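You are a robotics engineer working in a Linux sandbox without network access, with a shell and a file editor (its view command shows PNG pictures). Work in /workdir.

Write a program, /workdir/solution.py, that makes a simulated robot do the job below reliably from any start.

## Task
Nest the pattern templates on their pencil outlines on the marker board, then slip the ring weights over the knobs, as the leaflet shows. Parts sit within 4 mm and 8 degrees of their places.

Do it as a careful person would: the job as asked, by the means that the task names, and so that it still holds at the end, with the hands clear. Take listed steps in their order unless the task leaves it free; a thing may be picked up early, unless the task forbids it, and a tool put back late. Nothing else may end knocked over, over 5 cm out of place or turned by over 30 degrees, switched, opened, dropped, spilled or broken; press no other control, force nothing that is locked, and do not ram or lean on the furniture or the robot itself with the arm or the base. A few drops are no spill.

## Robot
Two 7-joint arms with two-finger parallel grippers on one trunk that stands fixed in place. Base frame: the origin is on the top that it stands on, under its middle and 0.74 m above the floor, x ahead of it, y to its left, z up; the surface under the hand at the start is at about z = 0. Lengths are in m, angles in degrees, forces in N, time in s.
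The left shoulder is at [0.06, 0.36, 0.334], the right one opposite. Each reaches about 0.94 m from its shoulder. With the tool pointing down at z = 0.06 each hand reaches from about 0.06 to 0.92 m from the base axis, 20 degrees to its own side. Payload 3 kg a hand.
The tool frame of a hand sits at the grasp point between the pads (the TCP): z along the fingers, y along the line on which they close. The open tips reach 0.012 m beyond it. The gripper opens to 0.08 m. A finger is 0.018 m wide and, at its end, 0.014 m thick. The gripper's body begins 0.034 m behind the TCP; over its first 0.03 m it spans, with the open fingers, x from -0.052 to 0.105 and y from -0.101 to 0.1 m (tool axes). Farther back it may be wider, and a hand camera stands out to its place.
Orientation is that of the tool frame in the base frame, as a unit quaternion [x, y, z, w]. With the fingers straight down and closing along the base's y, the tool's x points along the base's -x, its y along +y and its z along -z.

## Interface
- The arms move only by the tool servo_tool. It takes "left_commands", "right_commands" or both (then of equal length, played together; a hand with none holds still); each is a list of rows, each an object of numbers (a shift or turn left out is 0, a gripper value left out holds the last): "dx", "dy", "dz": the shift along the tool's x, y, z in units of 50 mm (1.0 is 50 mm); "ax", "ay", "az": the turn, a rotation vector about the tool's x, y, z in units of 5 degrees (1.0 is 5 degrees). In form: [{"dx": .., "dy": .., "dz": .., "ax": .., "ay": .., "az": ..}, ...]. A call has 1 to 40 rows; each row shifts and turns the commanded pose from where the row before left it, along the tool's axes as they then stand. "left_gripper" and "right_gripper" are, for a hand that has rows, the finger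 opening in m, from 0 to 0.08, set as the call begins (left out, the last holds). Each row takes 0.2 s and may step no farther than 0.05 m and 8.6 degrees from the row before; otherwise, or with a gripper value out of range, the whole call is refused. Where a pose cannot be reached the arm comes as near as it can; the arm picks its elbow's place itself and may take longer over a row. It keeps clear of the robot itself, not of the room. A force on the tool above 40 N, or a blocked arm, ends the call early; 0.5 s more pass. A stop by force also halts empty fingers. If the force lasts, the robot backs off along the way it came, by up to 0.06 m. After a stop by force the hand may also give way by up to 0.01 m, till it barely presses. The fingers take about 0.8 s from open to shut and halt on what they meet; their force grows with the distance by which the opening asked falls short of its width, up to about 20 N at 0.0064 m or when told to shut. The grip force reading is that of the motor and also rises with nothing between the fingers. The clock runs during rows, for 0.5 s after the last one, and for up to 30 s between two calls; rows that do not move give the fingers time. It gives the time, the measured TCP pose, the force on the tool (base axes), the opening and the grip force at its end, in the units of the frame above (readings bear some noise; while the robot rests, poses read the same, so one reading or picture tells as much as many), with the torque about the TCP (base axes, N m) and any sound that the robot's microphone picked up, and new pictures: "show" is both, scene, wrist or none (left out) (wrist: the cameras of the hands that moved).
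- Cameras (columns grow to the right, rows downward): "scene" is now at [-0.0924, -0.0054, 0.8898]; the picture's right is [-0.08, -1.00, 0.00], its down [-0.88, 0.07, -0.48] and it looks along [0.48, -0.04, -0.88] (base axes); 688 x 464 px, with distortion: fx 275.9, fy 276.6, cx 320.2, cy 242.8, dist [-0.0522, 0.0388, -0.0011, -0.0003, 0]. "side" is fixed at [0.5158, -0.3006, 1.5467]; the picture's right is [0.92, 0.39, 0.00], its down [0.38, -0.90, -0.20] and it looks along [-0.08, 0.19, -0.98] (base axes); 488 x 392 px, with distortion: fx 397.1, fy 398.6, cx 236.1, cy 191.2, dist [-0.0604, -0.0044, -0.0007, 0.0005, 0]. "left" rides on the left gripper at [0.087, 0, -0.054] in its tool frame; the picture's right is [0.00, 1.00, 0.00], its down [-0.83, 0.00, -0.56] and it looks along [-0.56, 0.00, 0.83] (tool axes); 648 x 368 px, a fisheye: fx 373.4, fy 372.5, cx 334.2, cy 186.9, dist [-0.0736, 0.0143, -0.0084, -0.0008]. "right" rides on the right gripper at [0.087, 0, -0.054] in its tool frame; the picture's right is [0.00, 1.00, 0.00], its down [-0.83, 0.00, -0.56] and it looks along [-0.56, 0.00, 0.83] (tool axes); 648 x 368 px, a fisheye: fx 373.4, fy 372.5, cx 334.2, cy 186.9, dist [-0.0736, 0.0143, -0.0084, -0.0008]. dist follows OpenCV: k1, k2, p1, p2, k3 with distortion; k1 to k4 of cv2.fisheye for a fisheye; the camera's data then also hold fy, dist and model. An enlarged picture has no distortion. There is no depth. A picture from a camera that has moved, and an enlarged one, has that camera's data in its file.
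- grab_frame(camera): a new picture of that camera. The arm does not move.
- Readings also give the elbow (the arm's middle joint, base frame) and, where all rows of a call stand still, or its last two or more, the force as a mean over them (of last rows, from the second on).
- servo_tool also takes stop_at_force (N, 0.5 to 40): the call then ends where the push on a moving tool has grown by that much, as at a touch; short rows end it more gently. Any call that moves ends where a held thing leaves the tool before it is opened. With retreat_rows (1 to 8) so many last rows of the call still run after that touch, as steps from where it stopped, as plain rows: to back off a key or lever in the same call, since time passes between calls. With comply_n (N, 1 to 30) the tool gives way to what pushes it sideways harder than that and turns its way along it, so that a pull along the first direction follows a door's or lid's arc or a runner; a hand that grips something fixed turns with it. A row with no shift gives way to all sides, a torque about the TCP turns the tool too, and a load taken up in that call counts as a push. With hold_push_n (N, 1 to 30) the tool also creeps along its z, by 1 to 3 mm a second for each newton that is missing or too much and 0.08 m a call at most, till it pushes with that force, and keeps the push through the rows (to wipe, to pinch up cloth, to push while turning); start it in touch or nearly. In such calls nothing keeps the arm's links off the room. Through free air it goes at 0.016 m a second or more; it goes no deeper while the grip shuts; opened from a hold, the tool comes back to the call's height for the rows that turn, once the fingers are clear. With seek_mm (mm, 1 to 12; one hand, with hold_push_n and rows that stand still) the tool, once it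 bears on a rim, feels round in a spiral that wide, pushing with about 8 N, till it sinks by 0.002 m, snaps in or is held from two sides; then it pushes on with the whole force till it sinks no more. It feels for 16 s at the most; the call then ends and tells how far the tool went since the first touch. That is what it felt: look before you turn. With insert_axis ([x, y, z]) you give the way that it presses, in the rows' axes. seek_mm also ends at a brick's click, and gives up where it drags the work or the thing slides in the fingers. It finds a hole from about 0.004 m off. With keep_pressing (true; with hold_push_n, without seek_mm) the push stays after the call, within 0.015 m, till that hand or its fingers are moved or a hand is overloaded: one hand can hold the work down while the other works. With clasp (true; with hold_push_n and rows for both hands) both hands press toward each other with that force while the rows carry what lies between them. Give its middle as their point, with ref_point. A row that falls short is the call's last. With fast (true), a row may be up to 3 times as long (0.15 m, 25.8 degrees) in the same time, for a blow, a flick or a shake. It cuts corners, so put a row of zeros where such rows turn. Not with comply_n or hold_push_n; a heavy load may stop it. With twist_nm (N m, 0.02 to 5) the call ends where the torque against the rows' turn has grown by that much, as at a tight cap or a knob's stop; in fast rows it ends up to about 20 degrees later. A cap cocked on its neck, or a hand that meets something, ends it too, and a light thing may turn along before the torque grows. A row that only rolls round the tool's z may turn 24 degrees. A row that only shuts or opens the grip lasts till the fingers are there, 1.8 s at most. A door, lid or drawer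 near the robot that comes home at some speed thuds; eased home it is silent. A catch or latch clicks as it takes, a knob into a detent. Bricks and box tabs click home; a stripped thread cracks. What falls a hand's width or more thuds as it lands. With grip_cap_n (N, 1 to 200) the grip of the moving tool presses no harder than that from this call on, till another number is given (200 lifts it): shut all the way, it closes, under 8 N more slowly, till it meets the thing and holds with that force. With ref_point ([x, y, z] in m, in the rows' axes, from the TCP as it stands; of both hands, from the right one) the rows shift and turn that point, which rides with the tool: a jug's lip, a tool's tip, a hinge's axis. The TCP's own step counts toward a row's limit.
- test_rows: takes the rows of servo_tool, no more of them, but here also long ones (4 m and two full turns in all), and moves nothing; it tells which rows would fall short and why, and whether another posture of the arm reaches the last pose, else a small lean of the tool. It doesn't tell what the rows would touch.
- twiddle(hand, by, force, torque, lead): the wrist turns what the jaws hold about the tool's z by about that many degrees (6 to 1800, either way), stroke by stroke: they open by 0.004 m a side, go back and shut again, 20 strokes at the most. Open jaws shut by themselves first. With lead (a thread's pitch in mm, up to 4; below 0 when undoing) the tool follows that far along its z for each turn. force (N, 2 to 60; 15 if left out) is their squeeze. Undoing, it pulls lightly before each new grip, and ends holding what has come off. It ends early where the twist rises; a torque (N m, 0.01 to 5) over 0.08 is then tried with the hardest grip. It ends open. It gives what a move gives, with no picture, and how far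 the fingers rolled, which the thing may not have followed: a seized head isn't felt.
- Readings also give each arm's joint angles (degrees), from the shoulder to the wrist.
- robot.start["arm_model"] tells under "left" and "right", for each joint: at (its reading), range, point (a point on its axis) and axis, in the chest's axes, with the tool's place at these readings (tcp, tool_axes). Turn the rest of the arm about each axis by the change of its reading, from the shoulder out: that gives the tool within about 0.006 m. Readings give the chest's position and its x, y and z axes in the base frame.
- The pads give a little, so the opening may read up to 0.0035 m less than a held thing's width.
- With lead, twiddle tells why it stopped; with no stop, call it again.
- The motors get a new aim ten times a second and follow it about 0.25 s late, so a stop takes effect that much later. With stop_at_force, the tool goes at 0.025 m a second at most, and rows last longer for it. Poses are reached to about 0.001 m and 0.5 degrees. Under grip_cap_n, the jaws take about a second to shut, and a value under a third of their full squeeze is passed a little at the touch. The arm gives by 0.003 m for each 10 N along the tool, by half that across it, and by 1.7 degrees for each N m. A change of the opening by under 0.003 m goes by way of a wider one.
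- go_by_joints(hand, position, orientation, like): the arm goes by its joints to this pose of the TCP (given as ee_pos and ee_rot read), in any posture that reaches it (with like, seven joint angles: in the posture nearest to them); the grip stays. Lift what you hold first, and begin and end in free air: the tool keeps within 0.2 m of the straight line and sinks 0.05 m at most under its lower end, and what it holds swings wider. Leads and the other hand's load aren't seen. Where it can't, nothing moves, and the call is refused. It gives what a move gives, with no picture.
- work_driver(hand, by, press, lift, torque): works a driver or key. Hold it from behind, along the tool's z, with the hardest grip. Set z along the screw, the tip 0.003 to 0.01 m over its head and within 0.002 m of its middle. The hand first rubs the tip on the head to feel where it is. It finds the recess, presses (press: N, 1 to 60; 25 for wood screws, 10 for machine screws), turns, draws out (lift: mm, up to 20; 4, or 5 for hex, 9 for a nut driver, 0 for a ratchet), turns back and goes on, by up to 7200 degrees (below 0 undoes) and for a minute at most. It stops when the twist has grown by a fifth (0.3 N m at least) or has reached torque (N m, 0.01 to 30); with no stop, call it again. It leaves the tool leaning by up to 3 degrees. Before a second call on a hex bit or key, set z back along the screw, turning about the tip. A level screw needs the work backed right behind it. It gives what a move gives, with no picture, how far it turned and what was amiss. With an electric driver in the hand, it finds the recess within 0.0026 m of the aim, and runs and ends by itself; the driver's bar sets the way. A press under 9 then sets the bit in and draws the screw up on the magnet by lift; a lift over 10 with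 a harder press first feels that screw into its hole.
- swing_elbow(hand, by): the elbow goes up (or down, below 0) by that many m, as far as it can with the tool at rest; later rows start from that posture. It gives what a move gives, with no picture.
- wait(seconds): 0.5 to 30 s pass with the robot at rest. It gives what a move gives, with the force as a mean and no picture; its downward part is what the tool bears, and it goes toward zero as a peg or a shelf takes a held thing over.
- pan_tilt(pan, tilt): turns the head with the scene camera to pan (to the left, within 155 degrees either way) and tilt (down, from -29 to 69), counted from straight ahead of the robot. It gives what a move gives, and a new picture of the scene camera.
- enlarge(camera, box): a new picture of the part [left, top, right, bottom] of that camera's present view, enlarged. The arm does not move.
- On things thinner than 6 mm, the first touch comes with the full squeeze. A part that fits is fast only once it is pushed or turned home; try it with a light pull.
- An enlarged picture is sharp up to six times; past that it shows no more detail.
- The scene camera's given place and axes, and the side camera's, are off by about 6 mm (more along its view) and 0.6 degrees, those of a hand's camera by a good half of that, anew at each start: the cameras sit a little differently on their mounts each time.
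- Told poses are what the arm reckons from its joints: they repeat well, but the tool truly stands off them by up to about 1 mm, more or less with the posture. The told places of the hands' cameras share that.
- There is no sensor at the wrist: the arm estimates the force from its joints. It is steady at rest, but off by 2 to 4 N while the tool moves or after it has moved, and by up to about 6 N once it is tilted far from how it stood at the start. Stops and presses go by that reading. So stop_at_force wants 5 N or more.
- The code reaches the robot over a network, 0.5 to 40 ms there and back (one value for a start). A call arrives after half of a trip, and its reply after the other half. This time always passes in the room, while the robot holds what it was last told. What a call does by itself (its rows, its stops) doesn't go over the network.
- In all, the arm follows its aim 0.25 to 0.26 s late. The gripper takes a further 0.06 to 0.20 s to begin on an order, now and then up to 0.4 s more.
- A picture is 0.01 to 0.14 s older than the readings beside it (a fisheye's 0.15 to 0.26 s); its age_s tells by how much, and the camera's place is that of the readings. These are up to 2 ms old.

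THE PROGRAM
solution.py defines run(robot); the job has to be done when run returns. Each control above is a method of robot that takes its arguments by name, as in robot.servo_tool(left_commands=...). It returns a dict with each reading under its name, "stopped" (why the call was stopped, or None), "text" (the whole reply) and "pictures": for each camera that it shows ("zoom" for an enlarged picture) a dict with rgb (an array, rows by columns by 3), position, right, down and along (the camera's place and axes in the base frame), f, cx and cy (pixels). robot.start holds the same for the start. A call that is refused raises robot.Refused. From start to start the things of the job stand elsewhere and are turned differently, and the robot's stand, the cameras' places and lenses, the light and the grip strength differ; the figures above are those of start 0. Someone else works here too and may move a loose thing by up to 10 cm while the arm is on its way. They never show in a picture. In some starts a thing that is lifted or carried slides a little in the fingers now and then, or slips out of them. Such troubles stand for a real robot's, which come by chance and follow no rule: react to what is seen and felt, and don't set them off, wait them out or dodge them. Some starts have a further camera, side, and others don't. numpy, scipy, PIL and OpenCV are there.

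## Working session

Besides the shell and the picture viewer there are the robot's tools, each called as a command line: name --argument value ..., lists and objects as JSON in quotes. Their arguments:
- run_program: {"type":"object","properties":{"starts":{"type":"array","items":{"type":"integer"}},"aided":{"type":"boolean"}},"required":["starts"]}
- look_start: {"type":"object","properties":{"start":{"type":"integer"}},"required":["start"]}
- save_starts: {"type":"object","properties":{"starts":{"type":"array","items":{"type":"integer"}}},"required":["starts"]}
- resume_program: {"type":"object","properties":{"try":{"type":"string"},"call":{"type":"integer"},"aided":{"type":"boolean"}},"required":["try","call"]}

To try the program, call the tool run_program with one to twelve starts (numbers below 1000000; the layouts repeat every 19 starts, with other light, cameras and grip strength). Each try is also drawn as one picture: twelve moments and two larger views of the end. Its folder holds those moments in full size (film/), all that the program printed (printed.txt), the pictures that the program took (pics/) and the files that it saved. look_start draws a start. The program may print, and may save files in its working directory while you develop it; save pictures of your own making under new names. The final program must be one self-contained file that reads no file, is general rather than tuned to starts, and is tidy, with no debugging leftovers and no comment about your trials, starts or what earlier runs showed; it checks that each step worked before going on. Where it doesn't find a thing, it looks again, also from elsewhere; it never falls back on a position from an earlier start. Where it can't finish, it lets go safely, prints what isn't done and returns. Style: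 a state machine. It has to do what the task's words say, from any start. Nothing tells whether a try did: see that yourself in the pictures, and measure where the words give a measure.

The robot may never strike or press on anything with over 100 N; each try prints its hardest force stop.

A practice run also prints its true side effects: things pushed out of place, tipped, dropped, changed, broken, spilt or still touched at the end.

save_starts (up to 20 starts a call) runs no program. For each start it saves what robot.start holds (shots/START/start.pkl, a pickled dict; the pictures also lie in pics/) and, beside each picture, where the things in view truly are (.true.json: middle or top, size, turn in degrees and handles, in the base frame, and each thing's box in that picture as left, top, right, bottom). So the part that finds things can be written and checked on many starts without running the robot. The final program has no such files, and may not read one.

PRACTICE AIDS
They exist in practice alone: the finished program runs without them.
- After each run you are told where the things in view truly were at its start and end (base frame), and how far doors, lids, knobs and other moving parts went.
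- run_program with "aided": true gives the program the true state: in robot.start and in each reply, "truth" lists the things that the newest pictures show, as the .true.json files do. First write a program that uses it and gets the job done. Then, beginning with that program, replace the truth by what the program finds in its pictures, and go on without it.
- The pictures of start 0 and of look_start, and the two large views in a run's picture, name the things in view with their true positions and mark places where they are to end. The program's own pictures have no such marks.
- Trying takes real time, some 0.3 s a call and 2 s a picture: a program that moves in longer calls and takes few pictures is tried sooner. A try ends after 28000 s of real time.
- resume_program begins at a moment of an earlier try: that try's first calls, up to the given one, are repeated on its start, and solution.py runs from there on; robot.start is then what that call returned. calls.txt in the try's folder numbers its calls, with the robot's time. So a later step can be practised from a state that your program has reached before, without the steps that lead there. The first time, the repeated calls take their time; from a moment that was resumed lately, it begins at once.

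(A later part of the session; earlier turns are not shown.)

```bash
cd /workdir && sed -n 1,420p src/d_job.py
```

```text
# ------------------------------------------------------------------------------- the state machine

LEANS = np.array([-24, -12, 0, 12, 22, 32, 40, 47, 53, -20, 0, 20, 40, 57]) * DEG
BY_TIPS = np.arange(len(LEANS)) > 8  # The last grips are by the very tips, for parts by a rim or a column.
YAWS = np.arange(0, 360, 10) * DEG
LEAN_COSTS = (((LEANS - 10 * DEG) / (22 * DEG)) ** 2 + 3 * BY_TIPS)[:, None]
FINGER_ROOM = 10 * MM
SMALL_PART = 0.03  # The fingers hide too much of a part under this radius to measure it afresh.
MOST_SETBACKS_IN_A_ROW, MOST_STEPS = 10, 500


def grips(kind):
    """The tool's poses in a part's frame, by lean and yaw, with the fingertips just clear of what is below."""
    lean, yaw = np.meshgrid(LEANS, YAWS, indexing="ij")
    poses = hand_down(yaw, lean)
    tips = 3.5 * MM if kind is RING else kind.thickness + 5 * MM
    poses[..., 2, 3] = tips + 0.010 * np.cos(lean) + 0.009 * np.abs(np.sin(lean))
    poses[BY_TIPS] = poses[BY_TIPS] @ flat_pose(0, 0, -4.5 * MM)
    return poses


def hooks():
    """The tool's poses in a ring's frame that put the lowest edge of one open finger into the bore."""
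    lean, yaw, side = np.meshgrid(np.unique(LEANS)[-5:], YAWS[::2], (1, -1))
    edge = np.stack(np.broadcast_arrays(-0.009, side * ((RING.grip_width + FINGER_ROOM) / 2 + 0.007), 0.010), -1)
    poses = hand_down(yaw, lean)
    poses[..., :3, 3] = (0, 0, RING.thickness - 3.5 * MM) - apply(poses, edge[..., None, :])[..., 0, :]
    return poses


def viewpoints(target, distance, yaws, leans):
    """Tool poses from which the camera looks at a point."""
    tools = hand_down(*(grid.ravel() for grid in np.meshgrid(yaws, leans)))
    tools[:, :3, 3] = target - (tools @ CAMERA_ON_TOOL @ (0, 0, distance, 1))[:, :3]
    return tools


def lift_from(pose):
    return max(CARRY_Z - pose[2, 3], 0.04)


@dataclass
class Plan:
    """One move of a part: into a slot or, with no slot, to a spare place; a ring may be drawn there by its bore."""
    cost: float
    arm: Arm
    part: Part
    grip: np.ndarray
    posture: np.ndarray
    goal: np.ndarray
    slot: Slot = None
    by_bore: bool = False


def cheapest(plans):
    return min(plans, key=lambda plan: plan.cost, default=None)


class State(Enum):
    RAISE_HANDS = auto()
    SURVEY = auto()
    CALIBRATE = auto()
    FIND_PARTS = auto()
    EXAMINE = auto()
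    SEARCH = auto()
    CHOOSE = auto()
    APPROACH = auto()
    DRAG = auto()
    GRASP = auto()
    CARRY = auto()
    SET_ASIDE = auto()
    SET_DOWN = auto()
    RELEASE = auto()
    INSPECT = auto()
    RECOVER = auto()
    LET_GO = auto()
    WITHDRAW = auto()
    DONE = auto()


class Job:
    """Each state has a method of the same name, which returns the next state or raises Trouble."""

    def __init__(self, robot):
        self.robot = robot
        self.arms = left, right = Arm(robot, "left"), Arm(robot, "right")
        left.other, right.other = right, left
        self.board, self.room, self.loose = Board(), None, []
        self.plan, self.held, self.gripped_width = None, None, None
        self.parked = set()
        self.inspected = True
        self.setbacks = self.moves_aside = self.replans = 0
        self.random = np.random.default_rng(0)

    def run(self):
        state, steps = State.RAISE_HANDS, 0
        while state is not State.DONE:
            steps += 1
            if steps == MOST_STEPS:
                state = State.LET_GO
            try:
                state = getattr(self, state.name.lower())()
            except (Trouble, self.robot.Refused) as trouble:
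                print(f"{state.name}: {trouble}")
                self.setbacks += 1
                onward = State.RECOVER if self.setbacks <= MOST_SETBACKS_IN_A_ROW else State.LET_GO
                state = {State.LET_GO: State.WITHDRAW, State.WITHDRAW: State.DONE}.get(state, onward)
        missing = [f"{slot.kind.name} (step {slot.step})" for slot in self.open_slots()]
        print("Not done: " + ", ".join(missing) if missing else
              "All parts are in place." if self.inspected else "Not done: the last check of the board")

    # ---- states: getting to know the table

    def raise_hands(self):
        for arm in self.arms:
            if arm.tool[2, 3] < 0.4:
                arm.servo((raised(arm.tool, 0.42 - arm.tool[2, 3]), 0.04))
        for arm in sorted(self.arms, key=lambda a: -abs(a.tool[1, 3])):
            tool = self.lookouts([arm.shoulder[1] * 0.83])[0]
            toward = (arm.shoulder - tool[:3, 3]) @ tool[:3, :3]
            arm.go(arm.solve(tool, -arm.mirror * np.arctan2(toward[1], toward[0]), False))
            arm.parking = arm.posture
        self.parked = set(self.arms)
        return State.SURVEY

    def survey(self):
        for arm in sorted(self.arms, key=lambda a: a.tool[2, 3]):
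            self.park(arm)
        views = [arm.look() for arm in self.arms]
        top = TopView(views, (0.35, 0), 0.9, 4 * MM)
        table, half_size = find_table(top)
        free = top.inside(apply(table, at_height(rectangle(*half_size), 0)))
        self.locate_board(top, free)
        free &= ~top.inside(self.board.outline())
        leaflet = find_leaflet(views, top, table, free)
        free &= ~top.inside(apply(leaflet, at_height(LEAFLET_FOOT, 0)))
        self.room = Room(table, half_size, leaflet, find_trays(views, top, free))
        self.furnish()
        return State.FIND_PARTS if all(arm.camera.calibrated for arm in self.arms) else State.CALIBRATE

    def calibrate(self):
        arm = next(arm for arm in self.arms if not arm.camera.calibrated)
        arm.camera.mount, arm.camera.stretch = np.eye(4), np.ones(2)
        views, poses = [], []
        for turn, lean, distance in ((0, 30, 0.32), (-80, 10, 0.2), (80, 10, 0.2), (170, 10, 0.2)):
            self.view_board(arm, arm.mirror * turn * DEG, lean * DEG, distance)
            views.append(arm.look(self.board.outline(1.15)))
            pose, support = self.board.seek(views[-1], [self.board.pose])
            if support < 0.5:
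                raise Trouble("the board's outlines are not clear")
            poses.append(pose)
        self.board.pose, error = self.board.calibrate(views, poses)
        if error > 0.6 * MM:
            raise Trouble(f"the views of the {arm.side} camera do not agree")
        arm.camera.calibrated = True
        return State.SURVEY if arm.other.camera.calibrated else State.CALIBRATE

    def find_parts(self):
        for arm in self.arms:
            self.scan(arm, own_side=True)
        self.weed_out()
        return State.EXAMINE if self.setbacks else State.CHOOSE

    def examine(self):
        """Look again, from close by, at the parts that were not made out well."""
        for part in [part for part in self.loose if part.certainty < 0.85]:
            arm = self.view_point(part.pose[:3, 3], 0.25)
            if arm:
                self.look_again(arm, part)
        return State.CHOOSE

    def search(self):
        """Look over the table from other places until the part that is wanted next is found."""
        kind = self.open_slots()[0].kind
        for across, ahead in product((0, 0.6, -0.6), (0, 0.7, -0.6)):
            target = apply(self.room.table, at_height(self.room.half_size[None] * (ahead, across), 0))[0]
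            arm = self.view_point(target, 0.35)
            if arm:
                self.scan(arm, own_side=False)
                self.weed_out()
                if any(part.kind is kind for part in self.loose):
                    return State.EXAMINE
        self.setbacks += MOST_SETBACKS_IN_A_ROW // 3
        raise Trouble(f"no {kind.name} is to be seen")

    # ---- states: moving one part

    def choose(self):
        """Plan the next move: straight into a slot, by way of a spare place, or to clear a part out of the way."""
        slots, on_board = self.open_slots(), [part for part in self.loose if part.overlaps(self.board.outline(0.95))]
        if not self.inspected and not (slots and on_board):
            return State.INSPECT
        if not slots:
            return State.WITHDRAW
        slot = slots[0]
        goal = self.board.pose @ slot.pose
        strays = [part for part in self.loose if any(map(part.lies_on, self.loose))] or on_board
        parts = [part for part in strays or self.loose if part.kind is slot.kind and self.inspected]
        if not parts and not strays:
            return State.SEARCH
        plans = self.plans(parts, [goal], slot)
        if not plans or cheapest(plans).cost > 4.5:
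            for detour in filter(None, map(self.plan_aside, parts)):
                plans += [replace(detour, cost=detour.cost + onward.cost + 1)
                          for onward in self.plans([Part(slot.kind, detour.goal)], [goal], slot)]
        ends = [goal] + [part.pose for part in parts]
        in_the_way = sorted((part for part in self.loose if part not in parts),
                            key=lambda part: min(difference(part.pose, end)[0] for end in ends))
        self.plan = cheapest(plans) or next(filter(None, map(self.plan_aside, strays + in_the_way[:2])), None)
        if self.plan is None or self.moves_aside > MOST_SETBACKS_IN_A_ROW:
            raise Trouble(f"no grip for the {slot.kind.name} is clear")
        return State.APPROACH

    def approach(self):
        arm, part = self.plan.arm, self.plan.part
        self.furnish()
        arm.set_fingers(part.kind.grip_width + FINGER_ROOM)
        self.travel(arm, self.plan.posture)
        planned_for = part.pose
        if not self.look_again(arm, part):
            raise Trouble(f"the {part.kind.name} is not where it was")
        distance, angle = difference(planned_for, part.pose)
        self.furnish(without=part)
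        clear = np.isfinite(self.grip_costs(arm, part.kind, part.pose, self.plan.grip)[0])
        if distance > (6 * MM if clear else 1.5 * MM) or angle > 7 * DEG:
            self.replans += 1
            if self.replans % 4 == 0:
                raise Trouble(f"the views of the {part.kind.name} do not agree")
            return State.CHOOSE
        self.replans = 0
        self.moves_aside += self.plan.slot is None
        return State.DRAG if self.plan.by_bore else State.GRASP

    def drag(self):
        arm, part = self.plan.arm, self.plan.part
        start, end, lift = part.pose @ self.plan.grip, self.plan.goal @ self.plan.grip, lift_from(part.pose)
        arm.ease((raised(start, lift - 0.01), 0.01), (raised(start, 0.008), 0.005), (start, 0.002))
        arm.servo((raised(end, arm.commanded[2, 3] - end[2, 3]), 0.003), stop_at_force=1.5 * TOUCH_FORCE)
        place = (part.pose + arm.tool - start)[:2, 3]
        part.pose = flat_pose(*place, self.room.floor(self.board.pose, place))
        arm.servo((raised(arm.tool, lift), 0.008))
        return State.CHOOSE

    def grasp(self):
        arm, part = self.plan.arm, self.plan.part
        aim, lift = part.pose @ self.plan.grip, lift_from(part.pose)
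        over_knob = part.pose @ raised(self.plan.grip, 0.03)
        arm.ease((over_knob, 0.01), (aim, 0.005))
        if difference(arm.tool, aim)[0] > 3 * MM:
            raise Trouble(f"the fingers do not get round the {part.kind.name}")
        arm.set_fingers(0)
        held = np.linalg.solve(arm.tool, part.pose)
        held[1, 3] = 0
        self.hold(held)
        self.gripped_width = arm.width
        self.check_grip()
        clear = arm.way_out(self.room, lift)
        arm.servo((clear, 0.004), (raised(clear, 0.01), 0.004), (raised(clear, lift - 2 * MM), 0.012))
        self.check_grip()
        return State.CARRY

    def carry(self):
        plan, arm, kind = self.plan, self.plan.arm, self.plan.part.kind
        self.furnish(without=plan.part)
        if arm.droop(arm.tool) > 4 * MM:
            arm.ease((raised(arm.tool, arm.droop(arm.tool)), 0.008))
        places = np.array(self.spare_places(plan.part) if plan.goal is None else [plan.goal]).reshape(-1, 1, 4, 4)
        goals = (places @ make_pose(rot(2, YAWS[::len(YAWS) // kind.symmetry]))).reshape(-1, 4, 4)
        for grip in [np.linalg.inv(self.held)] + ([] if plan.slot else [plan.grip]):
            costs, postures = arm.best_postures(self.room, goals @ grip, kind.grip_width + FINGER_ROOM, arm.droop(goals @ grip))
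            if np.isfinite(costs).any():
                break
        else:
            raise Trouble(f"the {kind.name} cannot be set down as it is held")
        best = np.argmin(costs + 0.3 * np.linalg.norm(postures - arm.posture, axis=1))
        plan.goal = goals[best]
        if plan.slot:
            plan.slot.pose = np.linalg.solve(self.board.pose, plan.goal)
        self.travel(arm, postures[best])
        self.check_grip()
        return State.SET_DOWN if plan.slot else State.SET_ASIDE

    def set_aside(self):
        arm = self.plan.arm
        down = raised(arm.tool, (self.plan.goal - arm.tool @ self.held)[2, 3])
        arm.ease((raised(down, 0.01), 0.005), (raised(down, -MM), 0.002))
        return State.RELEASE

    def set_down(self):
        """Bring the part over its place by sight and lower it; it is lifted again if it does not go in."""
        arm, kind = self.plan.arm, self.plan.part.kind
        rim = FLAP.height - FLAP.thickness if kind is RING else FLAP.thickness
        for attempt in range(3):
            aim = self.sight_load(doubtful=attempt > 0) @ np.linalg.inv(self.held)
            top = raised(aim, arm.tool[2, 3] - aim[2, 3])
            if difference(top, arm.tool)[1] > 8 * DEG:
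                return State.CARRY
            arm.servo((top, 0.004), (raised(aim, rim + 6 * MM), 0.005), stop_at_force=TOUCH_FORCE)
            aim = arm.made_good(aim)
            arm.ease((raised(aim, rim + 2 * MM), 0.002), (raised(aim, 0.4 * MM), 0.002))
            if self.settle():
                return State.RELEASE
            arm.servo((raised(arm.tool, top[2, 3] - arm.tool[2, 3]), 0.006))
        raise Trouble(f"the {kind.name} does not go into its place")

    def release(self):
        arm, part, slot = self.plan.arm, self.plan.part, self.plan.slot
        part.pose = self.plan.goal
        arm.set_fingers(part.kind.grip_width + FINGER_ROOM)
        self.hold(None)
        arm.servo((raised(arm.tool, lift_from(part.pose)), 0.012))
        if slot:
            view = arm.look(part.surroundings(0.06))
            slot.seat = slot.pose
            self.loose.remove(part)
            self.inspected &= any((other.kind is RING) == (slot.kind is RING) for other in self.open_slots())
            if not self.check_seat(view, self.sight_board(view), slot, 2.2 * MM):
                raise Trouble(f"the {part.kind.name} does not sit in its place")
            self.setbacks = self.moves_aside = 0
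        return State.CHOOSE

    def inspect(self):
        arm = self.plan.arm if self.plan else self.arms[0]
        self.furnish()
        self.view_board(arm, 0, 30 * DEG, 0.32)
        arm.set_fingers(WIDE_OPEN)
        view = arm.look(self.board.outline(1.1))
        board = self.sight_board(view)
        room_needed = any(slot.kind is not RING for slot in self.open_slots())
        tolerance = (3 if not room_needed else 2.2 if self.setbacks < 3 else 1.5) * MM
        out = [slot for slot in self.board.slots if slot.seat is not None and not self.check_seat(view, board, slot, tolerance)]
        for slot, below in product(self.board.slots, out):
            if slot.kind is RING and difference(slot.pose, below.pose)[0] < 0.01:
                slot.seat = None
        if out:
            raise Trouble(f"the {out[0].kind.name} is out of its place")
        self.inspected = True
        return State.CHOOSE

    # ---- states: setbacks and the end

    def recover(self):
        if self.room is None:
            return State.RAISE_HANDS
        self.inspected = len(self.open_slots()) == len(self.board.slots)
        for arm in self.arms:
            arm.rest(1.0)
            holding = len(arm.load) and arm.width > self.plan.part.kind.grip_width / 2
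            if len(arm.load) and not holding:
                arm.set_fingers(self.plan.part.kind.grip_width + FINGER_ROOM)
                self.loose.remove(self.plan.part)
                self.hold(None)
            if arm.tool[2, 3] < CARRY_Z + 0.015:
                arm.ease((raised(arm.tool, CARRY_Z + 0.025 - arm.tool[2, 3]), 0.008))
        if self.held is None:
            return State.SURVEY
        self.plan.slot = self.plan.goal = None
        return State.CARRY

    def let_go(self):
        for arm in self.arms:
            if len(arm.load):
                arm.ease((raised(arm.tool, -(arm.tool @ self.held)[2, 3]), 0.003))
                arm.set_fingers(self.plan.part.kind.grip_width + FINGER_ROOM)
                self.hold(None)
            if arm.tool[2, 3] < CARRY_Z:
                arm.servo((raised(arm.tool, CARRY_Z), 0.012))
        return State.WITHDRAW

    def withdraw(self):
        if self.room:
            self.furnish()
            for arm in sorted(self.arms, key=lambda a: a.tool[2, 3]):
                self.park(arm)
        return State.DONE

    # ---- looking

    def locate_board(self, top, on_table):
        """Make sure that the board is where it was, or else find it and which way round it lies."""
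        board = self.board
        for known in (True, False)[board.pose is None:]:
            guess = board.pose if known else find_board(top, on_table, len(self.open_slots()) < len(board.slots))
            arm = min(self.arms, key=lambda a: np.linalg.norm(a.tool[:3, 3] - guess[:3, 3]))
            view = arm.look(apply(guess, at_height(1.2 * BOARD_OUTSIDE, 0)))
            pose, support = board.seek(view, [guess] if known else [guess, guess @ flat_pose(0, 0, 0, np.pi)])
            if support > 0.4:
                pose = flat_pose(*view.onto_level(pose[:3, 3], 0), yaw_of(pose))
                board.pose = guess if known and difference(pose, guess)[0] < 6 * MM and self.setbacks < 2 else pose
                return
        raise Trouble("the board's outlines are not clear")

    def scan(self, arm, own_side):
        """Bring the list of loose parts up to date with what an arm's camera shows."""
        view, room = arm.look(), self.room
        top = TopView([view], room.table[:2, 3], room.half_size.max(), 2.5 * MM, flat_pose(0, 0, 8 * MM),
                      [room.leaflet_corners()])
        area = top.inside(room.table_outline()) & (room.fixtures_gap(at_height(top.points, 0)) > 0)
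        if own_side:
            area &= (top.points[..., 1] - (arm.tool[1, 3] + arm.other.tool[1, 3]) / 2) * arm.shoulder[1] > -0.01
        for colour, size in (("blue", 0.03), ("tan", 0.045), ("orange", 0.02), ("black", 0.04)):
            kinds, like = [kind for kind in KINDS if kind.colour == colour], top.colour(colour) > 0.5
            for part in [part for part in self.loose if part.kind in kinds]:
                shown = like[top.inside(part.plate()) & top.seen & area]
                if len(shown) > 50 and shown.mean() < 0.5:
                    self.loose.remove(part)
            unknown, disc = like & area, top.disc(size)
            for _ in range(12):
                for part in self.parts():
                    if part.kind in kinds:
                        unknown &= ~top.inside(part.surroundings(4 * MM))
                share = cv2.filter2D(unknown.astype(np.float32), -1, disc / disc.sum())
                if share.max() < 0.5:
                    break
                point = top.points[np.unravel_index(np.argmax(cv2.GaussianBlur(share, (0, 0), 3) * (share >= 0.5)), share.shape)]
                unknown &= ~top.inside(point + circle(0.025))
                self.identify(arm, kinds, point)

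    def identify(self, arm, kinds, point):
        reach = 0.8 * max(kind.radius for kind in kinds)
```

```bash
cd /workdir && sed -n 421,900p src/d_job.py
```

```text
        view = arm.look(at_height(point + circle(2 * reach + 0.02), 0))
        score, part = recognise(view, kinds, point, reach, self.parts())
        if score < 0.4:
            return
        seen = self.measure(view, part, max(1.35 - score, 0.45))
        if seen and all(other.kind is not seen.kind or difference(seen.pose, other.pose)[0] > 0.012 for other in self.parts()):
            self.loose.append(seen)

    def weed_out(self):
        """Where more parts of a kind are listed than the job has left, the uncertain ones are mistakes."""
        for part in sorted(self.loose, key=lambda p: p.certainty):
            listed, wanted = (sum(x.kind is part.kind for x in things) for things in (self.loose, self.open_slots()))
            if part.certainty < 0.8 and listed > wanted:
                self.loose.remove(part)

    def look_again(self, arm, part):
        """Measure a listed part afresh; tells whether it is still there, and strikes it off if not."""
        seen = self.measure(arm.look(part.surroundings(0.025)), part, 0.6)
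        if seen:
            part.pose, part.certainty = seen.pose, seen.certainty
        else:
            self.loose.remove(part)
        return seen is not None

    def measure(self, view, part, least_support):
        """A loose part as it is seen near where it is thought to be, flat or propped up; None if it is not there."""
        kind = part.kind
        others = [other for other in self.parts(without=part) if difference(other.pose, part.pose)[0] < 0.2]
        floor = self.room.floor(self.board.pose, part.pose[:2, 3], others)
        start = flat_pose(*view.onto_level(part.pose[:3, 3], floor), yaw_of(part.pose))
        pose, support = best_of(track_part(view, Part(kind, start @ flat_pose(0, 0, 0, turn)), LEVEL, COARSE, others)
                                for turn in (0, np.pi)[:1 + (kind.symmetry == 1)])
        if support < 0.8:
            shifted, shifted_support = seek_part(view, Part(kind, pose), SHIFTED, others)
            pose, support = best_of([(pose, support), (shifted, shifted_support - 0.05)])
        uneven = self.room.lies_across_edge(self.board.pose, Part(kind, pose), others)
        if support < (0.9 if uneven else 0.8):
            propped, propped_support = seek_part(view, Part(kind, raised(pose, 3 * MM)), PROPPED, others)
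            choices = [(pose, support - 0.2 * uneven), (propped, propped_support - (0.1 if uneven else 0.2))]
            if tilt_of(part.pose) > 2 * DEG:
                as_before, support_as_before = track_part(view, part, PROPPED, COARSE[1:], others)
                choices.append((as_before, support_as_before - (0 if uneven else 0.1)))
            pose, support = best_of(choices)
        seen = Part(kind, pose, support)
        return seen if support > least_support and face_share(view, seen, others) > 0.75 else None

    def sight_board(self, view, others=()):
        pose, support = self.board.track(view, self.board.pose, STEADY, COARSE[1:], others)
        if support < 0.8:
            pose, support = best_of([(pose, support), self.board.track(view, pose, STEADY, COARSE, others)])
        if support < 0.4 or difference(pose, self.board.pose)[0] > 8 * MM:
            raise Trouble("the board is not where it was")
        self.board.pose = flat_pose(*view.onto_level(pose[:3, 3], 0), yaw_of(pose))
        return pose

    def view_load(self):
        """A view of the held part and its place; the part as it is seen there, and whether it has slid."""
        arm, kind = self.plan.arm, self.plan.part.kind
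        self.check_grip()
        view = arm.look(np.vstack([Part(kind, arm.tool @ self.held).surroundings(0.015),
                                   Part(kind, self.plan.goal).surroundings(0.05)]))
        seen, support = track_part(view, Part(kind, view.tool @ self.held), GRIPPED, FINE)
        in_sight = support > (0.7 if kind.radius > SMALL_PART or arm.width < self.gripped_width - 0.25 * MM else 0.35)
        return view, Part(kind, seen), not in_sight or kind.misfit(seen, view.tool @ self.held) > 1.8 * MM

    def sight_place(self, view, load):
        return self.sight_board(view, [load]) @ self.board.target(self.plan.slot)

    def sight_load(self, doubtful):
        """Measure how the part sits in the fingers; gives the pose of its place."""
        view, part, slid = self.view_load()
        if (slid or doubtful) and part.kind.radius > SMALL_PART:
            part.pose, support = seek_part(view, Part(part.kind, view.tool @ self.held), SLID)
            slid = support < 0.72
        if slid:
            raise Trouble(f"the {part.kind.name} has shifted in the fingers")
        self.hold(np.linalg.solve(view.tool, part.pose))
        return self.sight_place(view, part)

    def settle(self):
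        """Tell whether the lowered part has gone in; a template is then edged onto its outline."""
        arm, kind = self.plan.arm, self.plan.part.kind
        self.check_grip()
        if (arm.tool @ self.held - self.plan.goal)[2, 3] > (10 if kind is RING else 2.2) * MM:
            return False
        if kind is RING:
            return True
        view, part, slid = self.view_load()
        if slid:
            return False
        goal = self.sight_place(view, part)
        for tolerance in np.linspace(0.6, 1.0, 8) * MM:
            if kind.misfit(arm.tool @ self.held, goal) < tolerance:
                break
            aim = arm.made_good(goal @ np.linalg.inv(self.held), 0.7)
            arm.servo((raised(aim, arm.commanded[2, 3] - aim[2, 3]), 0.002))
        return True

    def check_seat(self, view, board, slot, tolerance):
        """Measure the part in a slot; the slot counts as open again unless it sits within the tolerance."""
        part, slot.seat = Part(slot.kind, board @ slot.seat), None
        others = self.board.parts(board)
        part.pose, support = track_part(view, part, LEVEL, FINE, others)
        seat, place = np.linalg.solve(board, part.pose), self.board.target(slot) if slot.kind is RING else slot.pose
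        if (support > (0.45 if slot.kind is RING else 0.75) and face_share(view, part, others) > 0.75
                and slot.kind.misfit(seat, place) < tolerance):
            slot.seat = seat
        return slot.seat is not None

    # ---- planning and moving

    def open_slots(self):
        return [slot for slot in self.board.slots if slot.seat is None]

    def parts(self, without=None):
        return [part for part in self.loose if part is not without] + self.board.parts(self.board.pose)

    def furnish(self, without=None):
        self.room.furnish(self.board.pose, self.parts(without))

    def hold(self, held):
        self.held = held
        self.plan.arm.load = np.zeros((0, 4)) if held is None else carried(held, part_spheres(self.plan.part.kind))

    def check_grip(self):
        kind = self.plan.part.kind
        if not -4.5 * MM < self.plan.arm.width - kind.grip_width < 3 * MM:
            raise Trouble(f"the {kind.name} is not in the fingers")

    def grip_costs(self, arm, kind, pose, tools):
        """The costs and postures for tool poses that are given in the frame of a part."""
        costs, postures = arm.best_postures(self.room, (pose @ tools).reshape(-1, 4, 4),
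                                            kind.grip_width + FINGER_ROOM, lift_from(pose))
        return costs.reshape(tools.shape[:-2]), postures.reshape(*tools.shape[:-2], 7)

    def plans(self, parts, goals, slot=None):
        """For each arm, part and goal, the best grip that is clear at both ends. Setbacks vary the choice."""
        plans = []
        for arm in self.arms if parts else ():
            kind = parts[0].kind
            self.furnish(without=min(parts, key=lambda part: difference(part.pose, self.board.pose)[0]))
            ends = [self.grip_costs(arm, kind, goal, grips(kind)) for goal in goals]
            for part in parts:
                self.furnish(without=part)
                costs, postures = self.grip_costs(arm, kind, part.pose, grips(kind))
                costs = costs + LEAN_COSTS + max(self.setbacks - 1, 0) * self.random.random(costs.shape)
                for goal, (end_costs, end_postures) in zip(goals, ends):
                    total = costs + np.min([
                        np.roll(end_costs, turn, 1) + 0.3 * np.linalg.norm(np.roll(end_postures, turn, 1) - postures, axis=-1)
                        for turn in range(0, len(YAWS), len(YAWS) // kind.symmetry)], 0)
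                    best = np.unravel_index(np.argmin(total), total.shape)
                    if np.isfinite(total[best]):
                        plans.append(Plan(total[best], arm, part, grips(kind)[best], postures[best], goal, slot))
        return plans

    def plan_aside(self, part):
        plans = self.plans([part], self.spare_places(part)[:12])
        if not plans and part.kind is RING and tilt_of(part.pose) < 10 * DEG:
            plans = self.drags(part)
        return cheapest(plans)

    def drags(self, part):
        """Plans to draw a ring that the fingers cannot get round to a place close by where they can."""
        room, plans = self.room, []
        self.furnish(without=part)
        for step, arm in product(np.vstack([circle(0.04, 12), circle(0.08, 12)]), self.arms):
            way = np.array([flat_pose(*share * step) @ part.pose for share in np.linspace(0.2, 1, 9)])
            if (room.gap(carried(raised(way, MM), part_spheres(RING)), 0).min() > -3 * MM
                    and distance_outside(room.table_outline(), way[-1:, :2, 3])[0] < -0.04):
                onward = self.grip_costs(arm, RING, way[-1], grips(RING))[0] + LEAN_COSTS
                if np.isfinite(onward).sum() > 8:
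                    (costs, postures), (end_costs, _) = (self.grip_costs(arm, RING, pose, hooks()) for pose in (part.pose, way[-1]))
                    total = costs + end_costs + np.sort(onward, None)[8]
                    best = np.unravel_index(np.argmin(total), total.shape)
                    if np.isfinite(total[best]):
                        plans.append(Plan(total[best], arm, part, hooks()[best], postures[best], way[-1], by_bore=True))
        return plans

    def spare_places(self, part):
        """Poses where a part can lie flat and clear of everything, the handiest first."""
        room, places = self.room, []
        self.furnish(without=part)
        points = apply(room.table, at_height(self.random.uniform(-1, 1, (1500, 2)) * (room.half_size - 0.11), 0))[:, :2]
        points = points[distance_outside(self.board.outline()[:, :2], points) > 0.02]
        floors = [min(room.floor(self.board.pose, point), TRAY_FLOOR_Z) for point in points]
        poses = make_pose(rot(2, self.random.choice(YAWS, len(points))), np.c_[points, floors])
        gaps = room.gap(carried(raised(poses, MM), part_spheres(part.kind)), 0).min(1)
        reach = np.min([np.linalg.norm(points - arm.shoulder[:2], axis=1) for arm in self.arms], 0)
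        costs = (ramp(reach, 0.38, 0.2) + ramp(gaps, 0.05, 0) * 0.3 + ramp(room.fixtures_gap(poses[:, :3, 3]), 0.15, 0)
                 + np.linalg.norm(points - part.pose[:2, 3], axis=1))
        return [poses[i] for i in np.argsort(costs) if gaps[i] > 0.012 and reach[i] > 0.25][:60]

    def travel(self, arm, posture):
        self.park(arm.other)
        self.parked.discard(arm)
        try:
            for waypoint in arm.path(self.room, posture, self.random):
                arm.go(waypoint)
        except (Trouble, self.robot.Refused):
            arm.unreached = [posture] + arm.unreached[:3]
            raise

    def visit(self, arm, tools, penalties):
        """Go to the best of these tool poses, if one is free."""
        self.park(arm.other)
        costs, postures = arm.best_postures(self.room, tools, WIDE_OPEN)
        if np.isfinite(costs).any():
            self.travel(arm, postures[np.argmin(costs + penalties)])
        return np.isfinite(costs).any()

    def view_point(self, target, distance):
        """Aim the nearer camera at a point from some side; gives its arm, or None if no view is free."""
        arm = min(self.arms, key=lambda a: abs(a.shoulder[1] - target[1]))
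        tools = viewpoints(target, distance, YAWS[::3], np.array([0, 15, 30]) * DEG)
        return arm if self.visit(arm, tools, 2 * self.random.random(len(tools))) else None

    def view_board(self, arm, turn, lean, distance):
        """Aim a camera at the board, about so far turned from facing its own shoulder, and so leaning."""
        middle = self.board.pose[:3, 3]
        yaw = np.arctan2(*(arm.shoulder - middle)[1::-1]) + turn
        changes = np.array([0, -10, 10, -20, 20]) * DEG
        penalties = 4 * np.add.outer(np.abs(changes), np.abs(changes)).ravel()
        if not self.visit(arm, viewpoints(middle, distance, yaw + 2 * changes, lean + changes), penalties):
            raise Trouble("no view of the board is free")

    def lookouts(self, sideways):
        shift = 0.01 * min(self.setbacks, 3) * self.random.uniform(-1, 1)
        return np.vstack([viewpoints((0.44 + shift, y, 0), 0.535, [np.pi], [21 * DEG]) for y in sideways])

    def park(self, arm):
        """Take an arm up to its own side of the board, where its camera overlooks that half of the table."""
        if arm not in self.parked:
            spreads = np.arange(0.38, 0.2, -0.02)
            tools = self.lookouts(self.room.table[1, 3] + np.sign(arm.shoulder[1]) * spreads)
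            costs, postures = arm.best_postures(self.room, tools, WIDE_OPEN)
            if not np.isfinite(costs).any():
                raise Trouble(f"the {arm.side} arm has no room to withdraw")
            for waypoint in arm.path(self.room, postures[np.argmin(costs - 10 * spreads)], self.random):
                arm.go(waypoint)
            arm.set_fingers(WIDE_OPEN)
            arm.parking = arm.posture
            self.parked.add(arm)


def run(robot):
    Job(robot).run()
```

```bash
cd /workdir && cat tmeas2.py; cat vc.py; cat ed.py; cat src/z_dev.py; cat dev.py
```

```text
# redo every doubtful measure of a run with the room rebuilt from its first survey
from vc import *
import types,re
class Rob:
    Refused=type('Refused',(Exception,),{})
def room_of(R):
    wides=[n for n in R.files if R.ok[n-1][1]['box'][3]-R.ok[n-1][1]['box'][1]>100]
    cal={}
    for c in R.cases:
        if c['cal']: cal[R.ok[c['n']-1][1]['camera']]=c
    views=[]
    first=min(c['n'] for c in R.cases if c['state']=='FIND_PARTS')
    ns=[n for n in wides if n<first][-3:-1]
    for n in ns:
        side=R.ok[n-1][1]['camera']; r=R.ok[n-2][2]
        views.append(R.view(dict(cal[side],n=n,at=np.array(r[side+'_ee_pos']),w=r[side+'_gripper_width'])))
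    top=TopView(views,(0.35,0),0.9,4*MM); table,half=find_table(top)
    b=Board(); bp=[c for c in R.cases if c['what']=='board' and c['state']=='SET_DOWN'][0]['args'][-2]; b.pose=flat_pose(*bp[:2,3],0,yaw_of(bp))
    free=top.inside(apply(table,at_height(rectangle(*half),0)))&~top.inside(b.outline())
    lf=find_leaflet(views,top,table,free); free&=~top.inside(apply(lf,at_height(LEAFLET_FOOT,0)))
    return Room(table,half,lf,find_trays(views,top,free)),b
for d in sys.argv[1:] if __name__=="__main__" else ():
    R=Run(d); room,b=room_of(R); last=None; done=set(); k=0
    for i,c in enumerate(R.cases):
        if c['what']=='part' and c['args'][1]==LEVEL and len(c['args'][2])==len(COARSE) and c['n'] not in done:
            done.add(c['n'])
            firsts=[x for x in R.cases[i:i+2] if x['n']==c['n'] and x['what']=='part']
            flat=max(x['args'][-1] for x in firsts)
            if flat>=.9: continue
            if d=='021_5' and 620<c['n']<1170: continue
            others=[P(x) for x in c['args'][3]]; p=P(c['args'][0])
            if last and last.kind is p.kind and difference(last.pose,p.pose)[0]<.02 and c['state']=='APPROACH': p=last
            J=types.SimpleNamespace(parts=lambda without=None:others,board=b,room=room)
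            m=Job.measure(J,R.view(c),p,.6); last=m or last
            print(d,c['n'],c['state'][:4],p.kind.name[:5],round(flat,2),m and (round(m.certainty,2),p6(m.pose).round(1),'n',(m.pose[:2,2]*57.3).round(0)))
# vision cases: load & draw
import sys,pickle,glob,os
import core
from core import *
from dev import load
np.set_printoptions(precision=2,suppress=True,linewidth=170)
KN={k.name:k for k in KINDS}
def p6(T): return np.r_[T[:3,3]*1000,np.degrees(Rotation.from_matrix(T[:3,:3]).as_euler('ZYX'))[::-1]]
def rel(a,b): return p6(np.linalg.solve(a,b))
def P(x): return Part(KN[x[0]],x[1])
_B=Board()
class Run:
    def __init__(s,d):
        s.d=d if os.path.exists(d) else 'runs/'+d.replace('_','_start'); s.start,s.rec,s.cases=pickle.load(open(s.d+'/rec.pkl','rb'))
        s.ok=[r for r in s.rec if not isinstance(r[2],str)]
        ns=[i+1 for i,r in enumerate(s.ok) if r[0]=='enlarge']
        s.files=dict(zip(ns,sorted(glob.glob(s.d+'/pics/*_zoom.png'),key=lambda f:int(os.path.basename(f).split('_')[0]))))
    def pic(s,n): return load(s.files[n])
    def view(s,c):
        side=s.ok[c['n']-1][1]['camera']
        cam=Camera(s.start['pictures'][side]); cam.mount,cam.stretch,cam.tint,cam.calibrated=c['mount'],c['stretch'],c['tint'],c['cal']
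        p=s.pic(c['n']); v=View(p,cam,c['at'],c['w']); v.rgb=p['rgb']; v.side=side; return v
LAST={}
_tr=core.track
def _track(view,pose,sight,spreads,reaches):
    def s2(p,r):
        LAST['s']=x=sight(p,r); return x
    r=_tr(view,pose,s2,spreads,reaches); LAST["p"]=r[0]; return r
core.track=_track
def draw(v,pose,im=None,S=2,outl=None):
    pose=LAST["p"]
    if im is None: im=cv2.resize(v.rgb[:,:,::-1],None,fx=S,fy=S,interpolation=cv2.INTER_CUBIC); m=cv2.resize(v.clear,None,fx=S,fy=S); cv2.drawContours(im,cv2.findContours(m,cv2.RETR_LIST,1)[0],-1,(255,0,255),1)
    s=LAST['s']; e=s.errors(v,pose)
    for u,x in zip((v.project(apply(pose,s.points))+.5)*S-.5,e):
        cv2.circle(im,tuple(np.round(u*16).astype(int)),28,(0,255,0) if abs(x)<max(.0006,1.2*v.pixel_size) else (0,0,255),-1,cv2.LINE_AA,4)
    if outl is not None: cv2.polylines(im,[np.round(((v.project(outl)+.5)*S-.5)*16).astype(np.int32)],True,(255,255,0),1,cv2.LINE_AA,4)
    return im
def redo(R,c,v=None):
    v=v or R.view(c); a=c['args']
    if c['what']=='board':
        for sl,x in zip(_B.slots,a[4]): sl.seat=x
        return v,*_B.track(v,a[0],a[1],a[2],[P(x) for x in a[3]])
    if c['what']=='seek':
        p,s=seek_part(v,P(a[0]),a[1],[P(x) for x in a[2]]); track_part(v,Part(KN[a[0][0]],p),GRIPPED,FINE[-1:]); return v,p,s
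    if c['what']=='part': return v,*track_part(v,P(a[0]),a[1],a[2],[P(x) for x in a[3]])
def montage(ims,cols,w,out='/tmp/a.png'):
    ims=[cv2.resize(i,(w,w),interpolation=cv2.INTER_AREA) for i in ims]
    while len(ims)%cols: ims.append(ims[0]*0)
    cv2.imwrite(out,np.vstack([np.hstack(ims[i:i+cols]) for i in range(0,len(ims),cols)]))
if __name__=='__main__':
    ims=[]
    for a in sys.argv[1:]:
        if '_' in a: R=Run(a); continue
        n=int(a); im=None; best={}
        for c in R.cases:
            if c['n']==n and c['what']!='rec':
                key=(c['args'][0][0],tuple(np.round(c['args'][0][1][:2,3],2)) if c['state']=='INSPECT' else 0) if c['what']!='board' else 0
                if key not in best or c['args'][-1]>best[key]['args'][-1]: best[key]=c
        for c in best.values():
            v,p,sup=redo(R,c); print(n,c['what'],round(sup,2),len(LAST['s'].points),LAST['s'].sought,p6(p))
            im=draw(v,p,im,outl=Part(KN[c['args'][0][0]],p).plate() if c['what']!='board' else None)
        if im is None: im=cv2.resize(R.pic(n)['rgb'][:,:,::-1],None,fx=2,fy=2)
        cv2.putText(im,f'{R.d[5:]} {n}',(5,40),0,1.2,(0,0,255),2); ims.append(im)
    k=len(ims); cols=1 if k==1 else 2 if k<=4 else 3 if k<=9 else 4
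    montage(ims,cols,{1:700,2:500,3:400,4:320}[cols])
def sub(f,*pairs):
    p='/workdir/src/'+{'a':'a_model','b':'b_vision','c':'c_motion','d':'d_job','z':'z_dev'}[f]+'.py'; s=open(p).read()
    for a,b in zip(pairs[::2],pairs[1::2]):
        assert s.count(a)==1,(s.count(a),a)
        s=s.replace(a,b)
    open(p,'w').write(s)
def between(f,a,b,new):
    p='/workdir/src/'+{'a':'a_model','b':'b_vision','c':'c_motion','d':'d_job','z':'z_dev'}[f]+'.py'; s=open(p).read()
    assert s.count(a)==1,(s.count(a),a)
    i=s.index(a); j=s.index(b,i) if b else len(s)
    open(p,'w').write(s[:i]+new+s[j:])
# ---- DEV HOOKS
import pickle as _pickle, time as _time, traceback as _tb, builtins as _bi, sys as _sys
np.set_printoptions(precision=2, suppress=True, linewidth=200)
_D = dict(n=0, t0=_time.time(), rec=[], cases=[], t=0, log=None, save=True)
def _log(*a):
    _bi.print(f"[{_D['n']:3d} {_D['t']:5.0f}s r{_time.time()-_D['t0']:4.0f} c{_time.process_time():4.0f}]", *a, file=_D['log'], flush=True)
def print(*a):
    _log('PRINT', *a); _bi.print(*a)
def _p6(T):
    return f"{T[:3,3]*1000} {np.degrees(Rotation.from_matrix(T[:3,:3]).as_euler('ZYX'))[::-1]}"
def _rel(a, b): return _p6(np.linalg.solve(a, b))
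class _Spy:
    def __init__(s, robot): s.r = robot; s.start = robot.start; s.Refused = robot.Refused
    def __getattr__(s, name):
        def f(**k):
            try: r = getattr(s.r, name)(**k)
            except s.Refused as e:
                _D['rec'].append((name, k, str(e))); _log('REFUSED', name, e, *((np.array(k['position']) * 1000, np.round(k['like'])) if 'like' in k else ())); raise
            _D['n'] += 1; _D['t'] = r.get('t', _D['t'])
            _D['rec'].append((name, k, {a: ({c: {x: y for x, y in p.items() if x != 'rgb'} for c, p in b.items()} if a == 'pictures' else b) for a, b in r.items()}))
            ex = [l for l in r['text'].split('\n') if not l.startswith(('left_', 'right_', 'chest', 't:', 'head', 'left joints', 'right joints', 'truth', 'stops so', 'stopped'))]
            if name != 'enlarge' and (ex or r['stopped']): _log('   ', name, r['stopped'], ex)
            if name == 'go_by_joints':
                h = k['hand']; _log('    go', h, np.array(k['position']) * 1000, np.round(k['like']), 'dq', np.abs(np.array(r[h + '_joint angles']) - k['like']).max().round(1))
            return r
        return f
_vi = View.__init__
def _vinit(s, picture, camera, at, w):
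    _vi(s, picture, camera, at, w); s.n, s.w, s.cal = _D['n'], w, camera.calibrated
View.__init__ = _vinit
def _case(v, what, *a):
    _D['cases'].append(dict(what=what, at=v.tool[:3, 3], n=v.n, w=v.w, cal=v.cal, mount=v.camera.mount, stretch=v.camera.stretch, tint=v.camera.tint, state=_D.get('state'), args=a))
def _ps(parts): return [(p.kind.name, p.pose) for p in parts]
_sk = seek_part
def seek_part(view, part, spreads, others=()):
    _D['inseek'] = True; pose, sup = _sk(view, part, spreads, others); _D['inseek'] = False
    _case(view, 'seek', _ps([part])[0], spreads, _ps(others), pose, sup)
    _log(f'    SEEK v{view.n} sup {sup:.2f} d', _rel(part.pose, pose))
    return pose, sup
_tp = track_part
def track_part(view, part, spreads, reaches, others=()):
    pose, sup = _tp(view, part, spreads, reaches, others)
    if not _D.get('inseek'):
        _case(view, 'part', _ps([part])[0], spreads, reaches, _ps(others), pose, sup); _D.setdefault('sups', []).append(round(float(sup), 2))
        if spreads == GRIPPED: _log(f'    load v{view.n} sup {sup:.2f} d', _rel(part.pose, pose))
    return pose, sup
_ms = Job.measure
def _meas(s, view, part, least):
    _D['sups'] = []; p = _ms(s, view, part, least)
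    _log(f'    measure v{view.n} {part.kind.name}', _D['sups'][:2], f"face {_D.pop('face', -1):.2f}", max(_D['sups'][2:], default=''), 'NONE' if p is None else f'c {p.certainty:.2f} d ' + _rel(part.pose, p.pose) + ' at ' + _p6(p.pose)); return p
Job.measure = _meas
_bt = Board.track
def _btrack(s, view, pose, spreads, reaches, others=()):
    p, sup = _bt(s, view, pose, spreads, reaches, others)
    _case(view, 'board', pose, spreads, reaches, _ps(others), [x.seat for x in s.slots], p, sup)
    _log(f'    board v{view.n} sup {sup:.2f} d', _rel(pose, p))
    return p, sup
Board.track = _btrack
_bc = Board.calibrate
def _bcal(s, views, poses):
    p, e = _bc(s, views, poses); _log('    CAL', _p6(p), f'err {e*1000:.2f} mount', _p6(views[0].camera.mount), (views[0].camera.stretch - 1) * 100); return p, e
Board.calibrate = _bcal
_rg = recognise
def recognise(view, kinds, middle, radius, others=()):
    sc, p = _rg(view, kinds, middle, radius, others)
    _case(view, 'rec', [k.name for k in kinds], middle, radius, _ps(others))
    _log(f'    recognise v{view.n}', kinds[0].colour, middle * 1000, f'{sc:.2f}', p and (p.kind.name, _p6(p.pose))); return sc, p
_sl = Job.sight_place
def _sload(s, v, part):
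    g = _sl(s, v, part); _D['goal'] = g; _log('    LOAD vs goal', _rel(g, part.pose), f'misfit {part.kind.misfit(g, part.pose)*1000:.2f} w {s.plan.arm.width*1000:.1f} F', _D['rec'][-2][2][s.plan.arm.side + '_force'][2]); return g
Job.sight_place = _sload
_se = Job.settle
def _settle(s):
    n = _D['n']; r = _se(s); _log('    SETTLE', r, _D['n'] - n, _rel(_D['goal'], s.plan.arm.tool @ s.held), f'h {(s.plan.arm.tool @ s.held - s.plan.goal)[2, 3]*1000:.1f}'); return r
Job.settle = _settle
_fs = face_share
def face_share(*a):
    _D['face'] = r = _fs(*a); return r
_cs = Job.check_seat
def _cseat(s, view, board, slot, tol):
    _D['sups'] = []; ok = _cs(s, view, board, slot, tol)
    _log('    SEAT', slot.kind.name, _D['sups'], f"face {_D.pop('face', -1):.2f}", ok and (_rel(slot.pose, slot.seat) + f' misfit {slot.kind.misfit(slot.pose, slot.seat)*1000:.2f}')); return ok
Job.check_seat = _cseat
_ca = Arm.check_arrival
def _carr(s, reply, goal):
    _ca(s, reply, goal)
    if difference(s.tool, goal)[0] > 0.001 or difference(s.tool, goal)[1] > 0.6 * DEG: _log('    arrival', _rel(goal, s.tool))
Arm.check_arrival = _carr
def _wrap(st):
    f = getattr(Job, st.name.lower())
    def g(s):
        _D['state'] = st.name; _log(st.name); r = f(s)
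        if st is State.CHOOSE and r is State.APPROACH:
            p = s.plan; _log(f'  PLAN {p.part.kind.name} {p.arm.side} cost {p.cost:.2f} lean {np.degrees(np.arcsin(p.grip[2,0])):.0f}', 'from', p.part.pose[:3, 3] * 1000, 'to', p.goal[:2, 3] * 1000, 'slot' if p.slot else 'DRAG' if p.by_bore else 'SPARE', np.degrees(p.posture).round())
        if st is State.SURVEY: _log('  board', _p6(s.board.pose), 'leaflet', _p6(s.room.leaflet), 'table', s.room.table_outline()[0] * 1000, len(s.room.trays))
        if st is State.FIND_PARTS: _log('  LOOSE', len(s.loose), sorted(p.kind.name[:4] for p in s.loose))
        return r
    setattr(Job, st.name.lower(), g)
for _s in State:
    if _s is not State.DONE: _wrap(_s)
def run(robot):
    _D['log'] = open('log.txt', 'w') if _D['save'] else _sys.stdout
    try: Job(_Spy(robot)).run()
    except Exception: print(_tb.format_exc())
    if _D['save']:
        st = dict(robot.start); st['pictures'] = {k: v for k, v in st['pictures'].items() if k in ('left', 'right')}
        _pickle.dump((st, _D['rec'], _D['cases']), open('rec.pkl', 'wb'))
import json,glob,cv2,numpy as np,pickle
def load(f):
    p={k:(np.array(v) if isinstance(v,list) else v) for k,v in json.load(open(f[:-4]+'.json')).items()}
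    p['rgb']=cv2.imread(f)[:,:,::-1].copy(); return p
STARTS=[s for s in range(19) if s!=2]
def sdir(s): return (glob.glob(f'runs/009_start{s}')+glob.glob(f'runs/010_start{s}'))[0]
```

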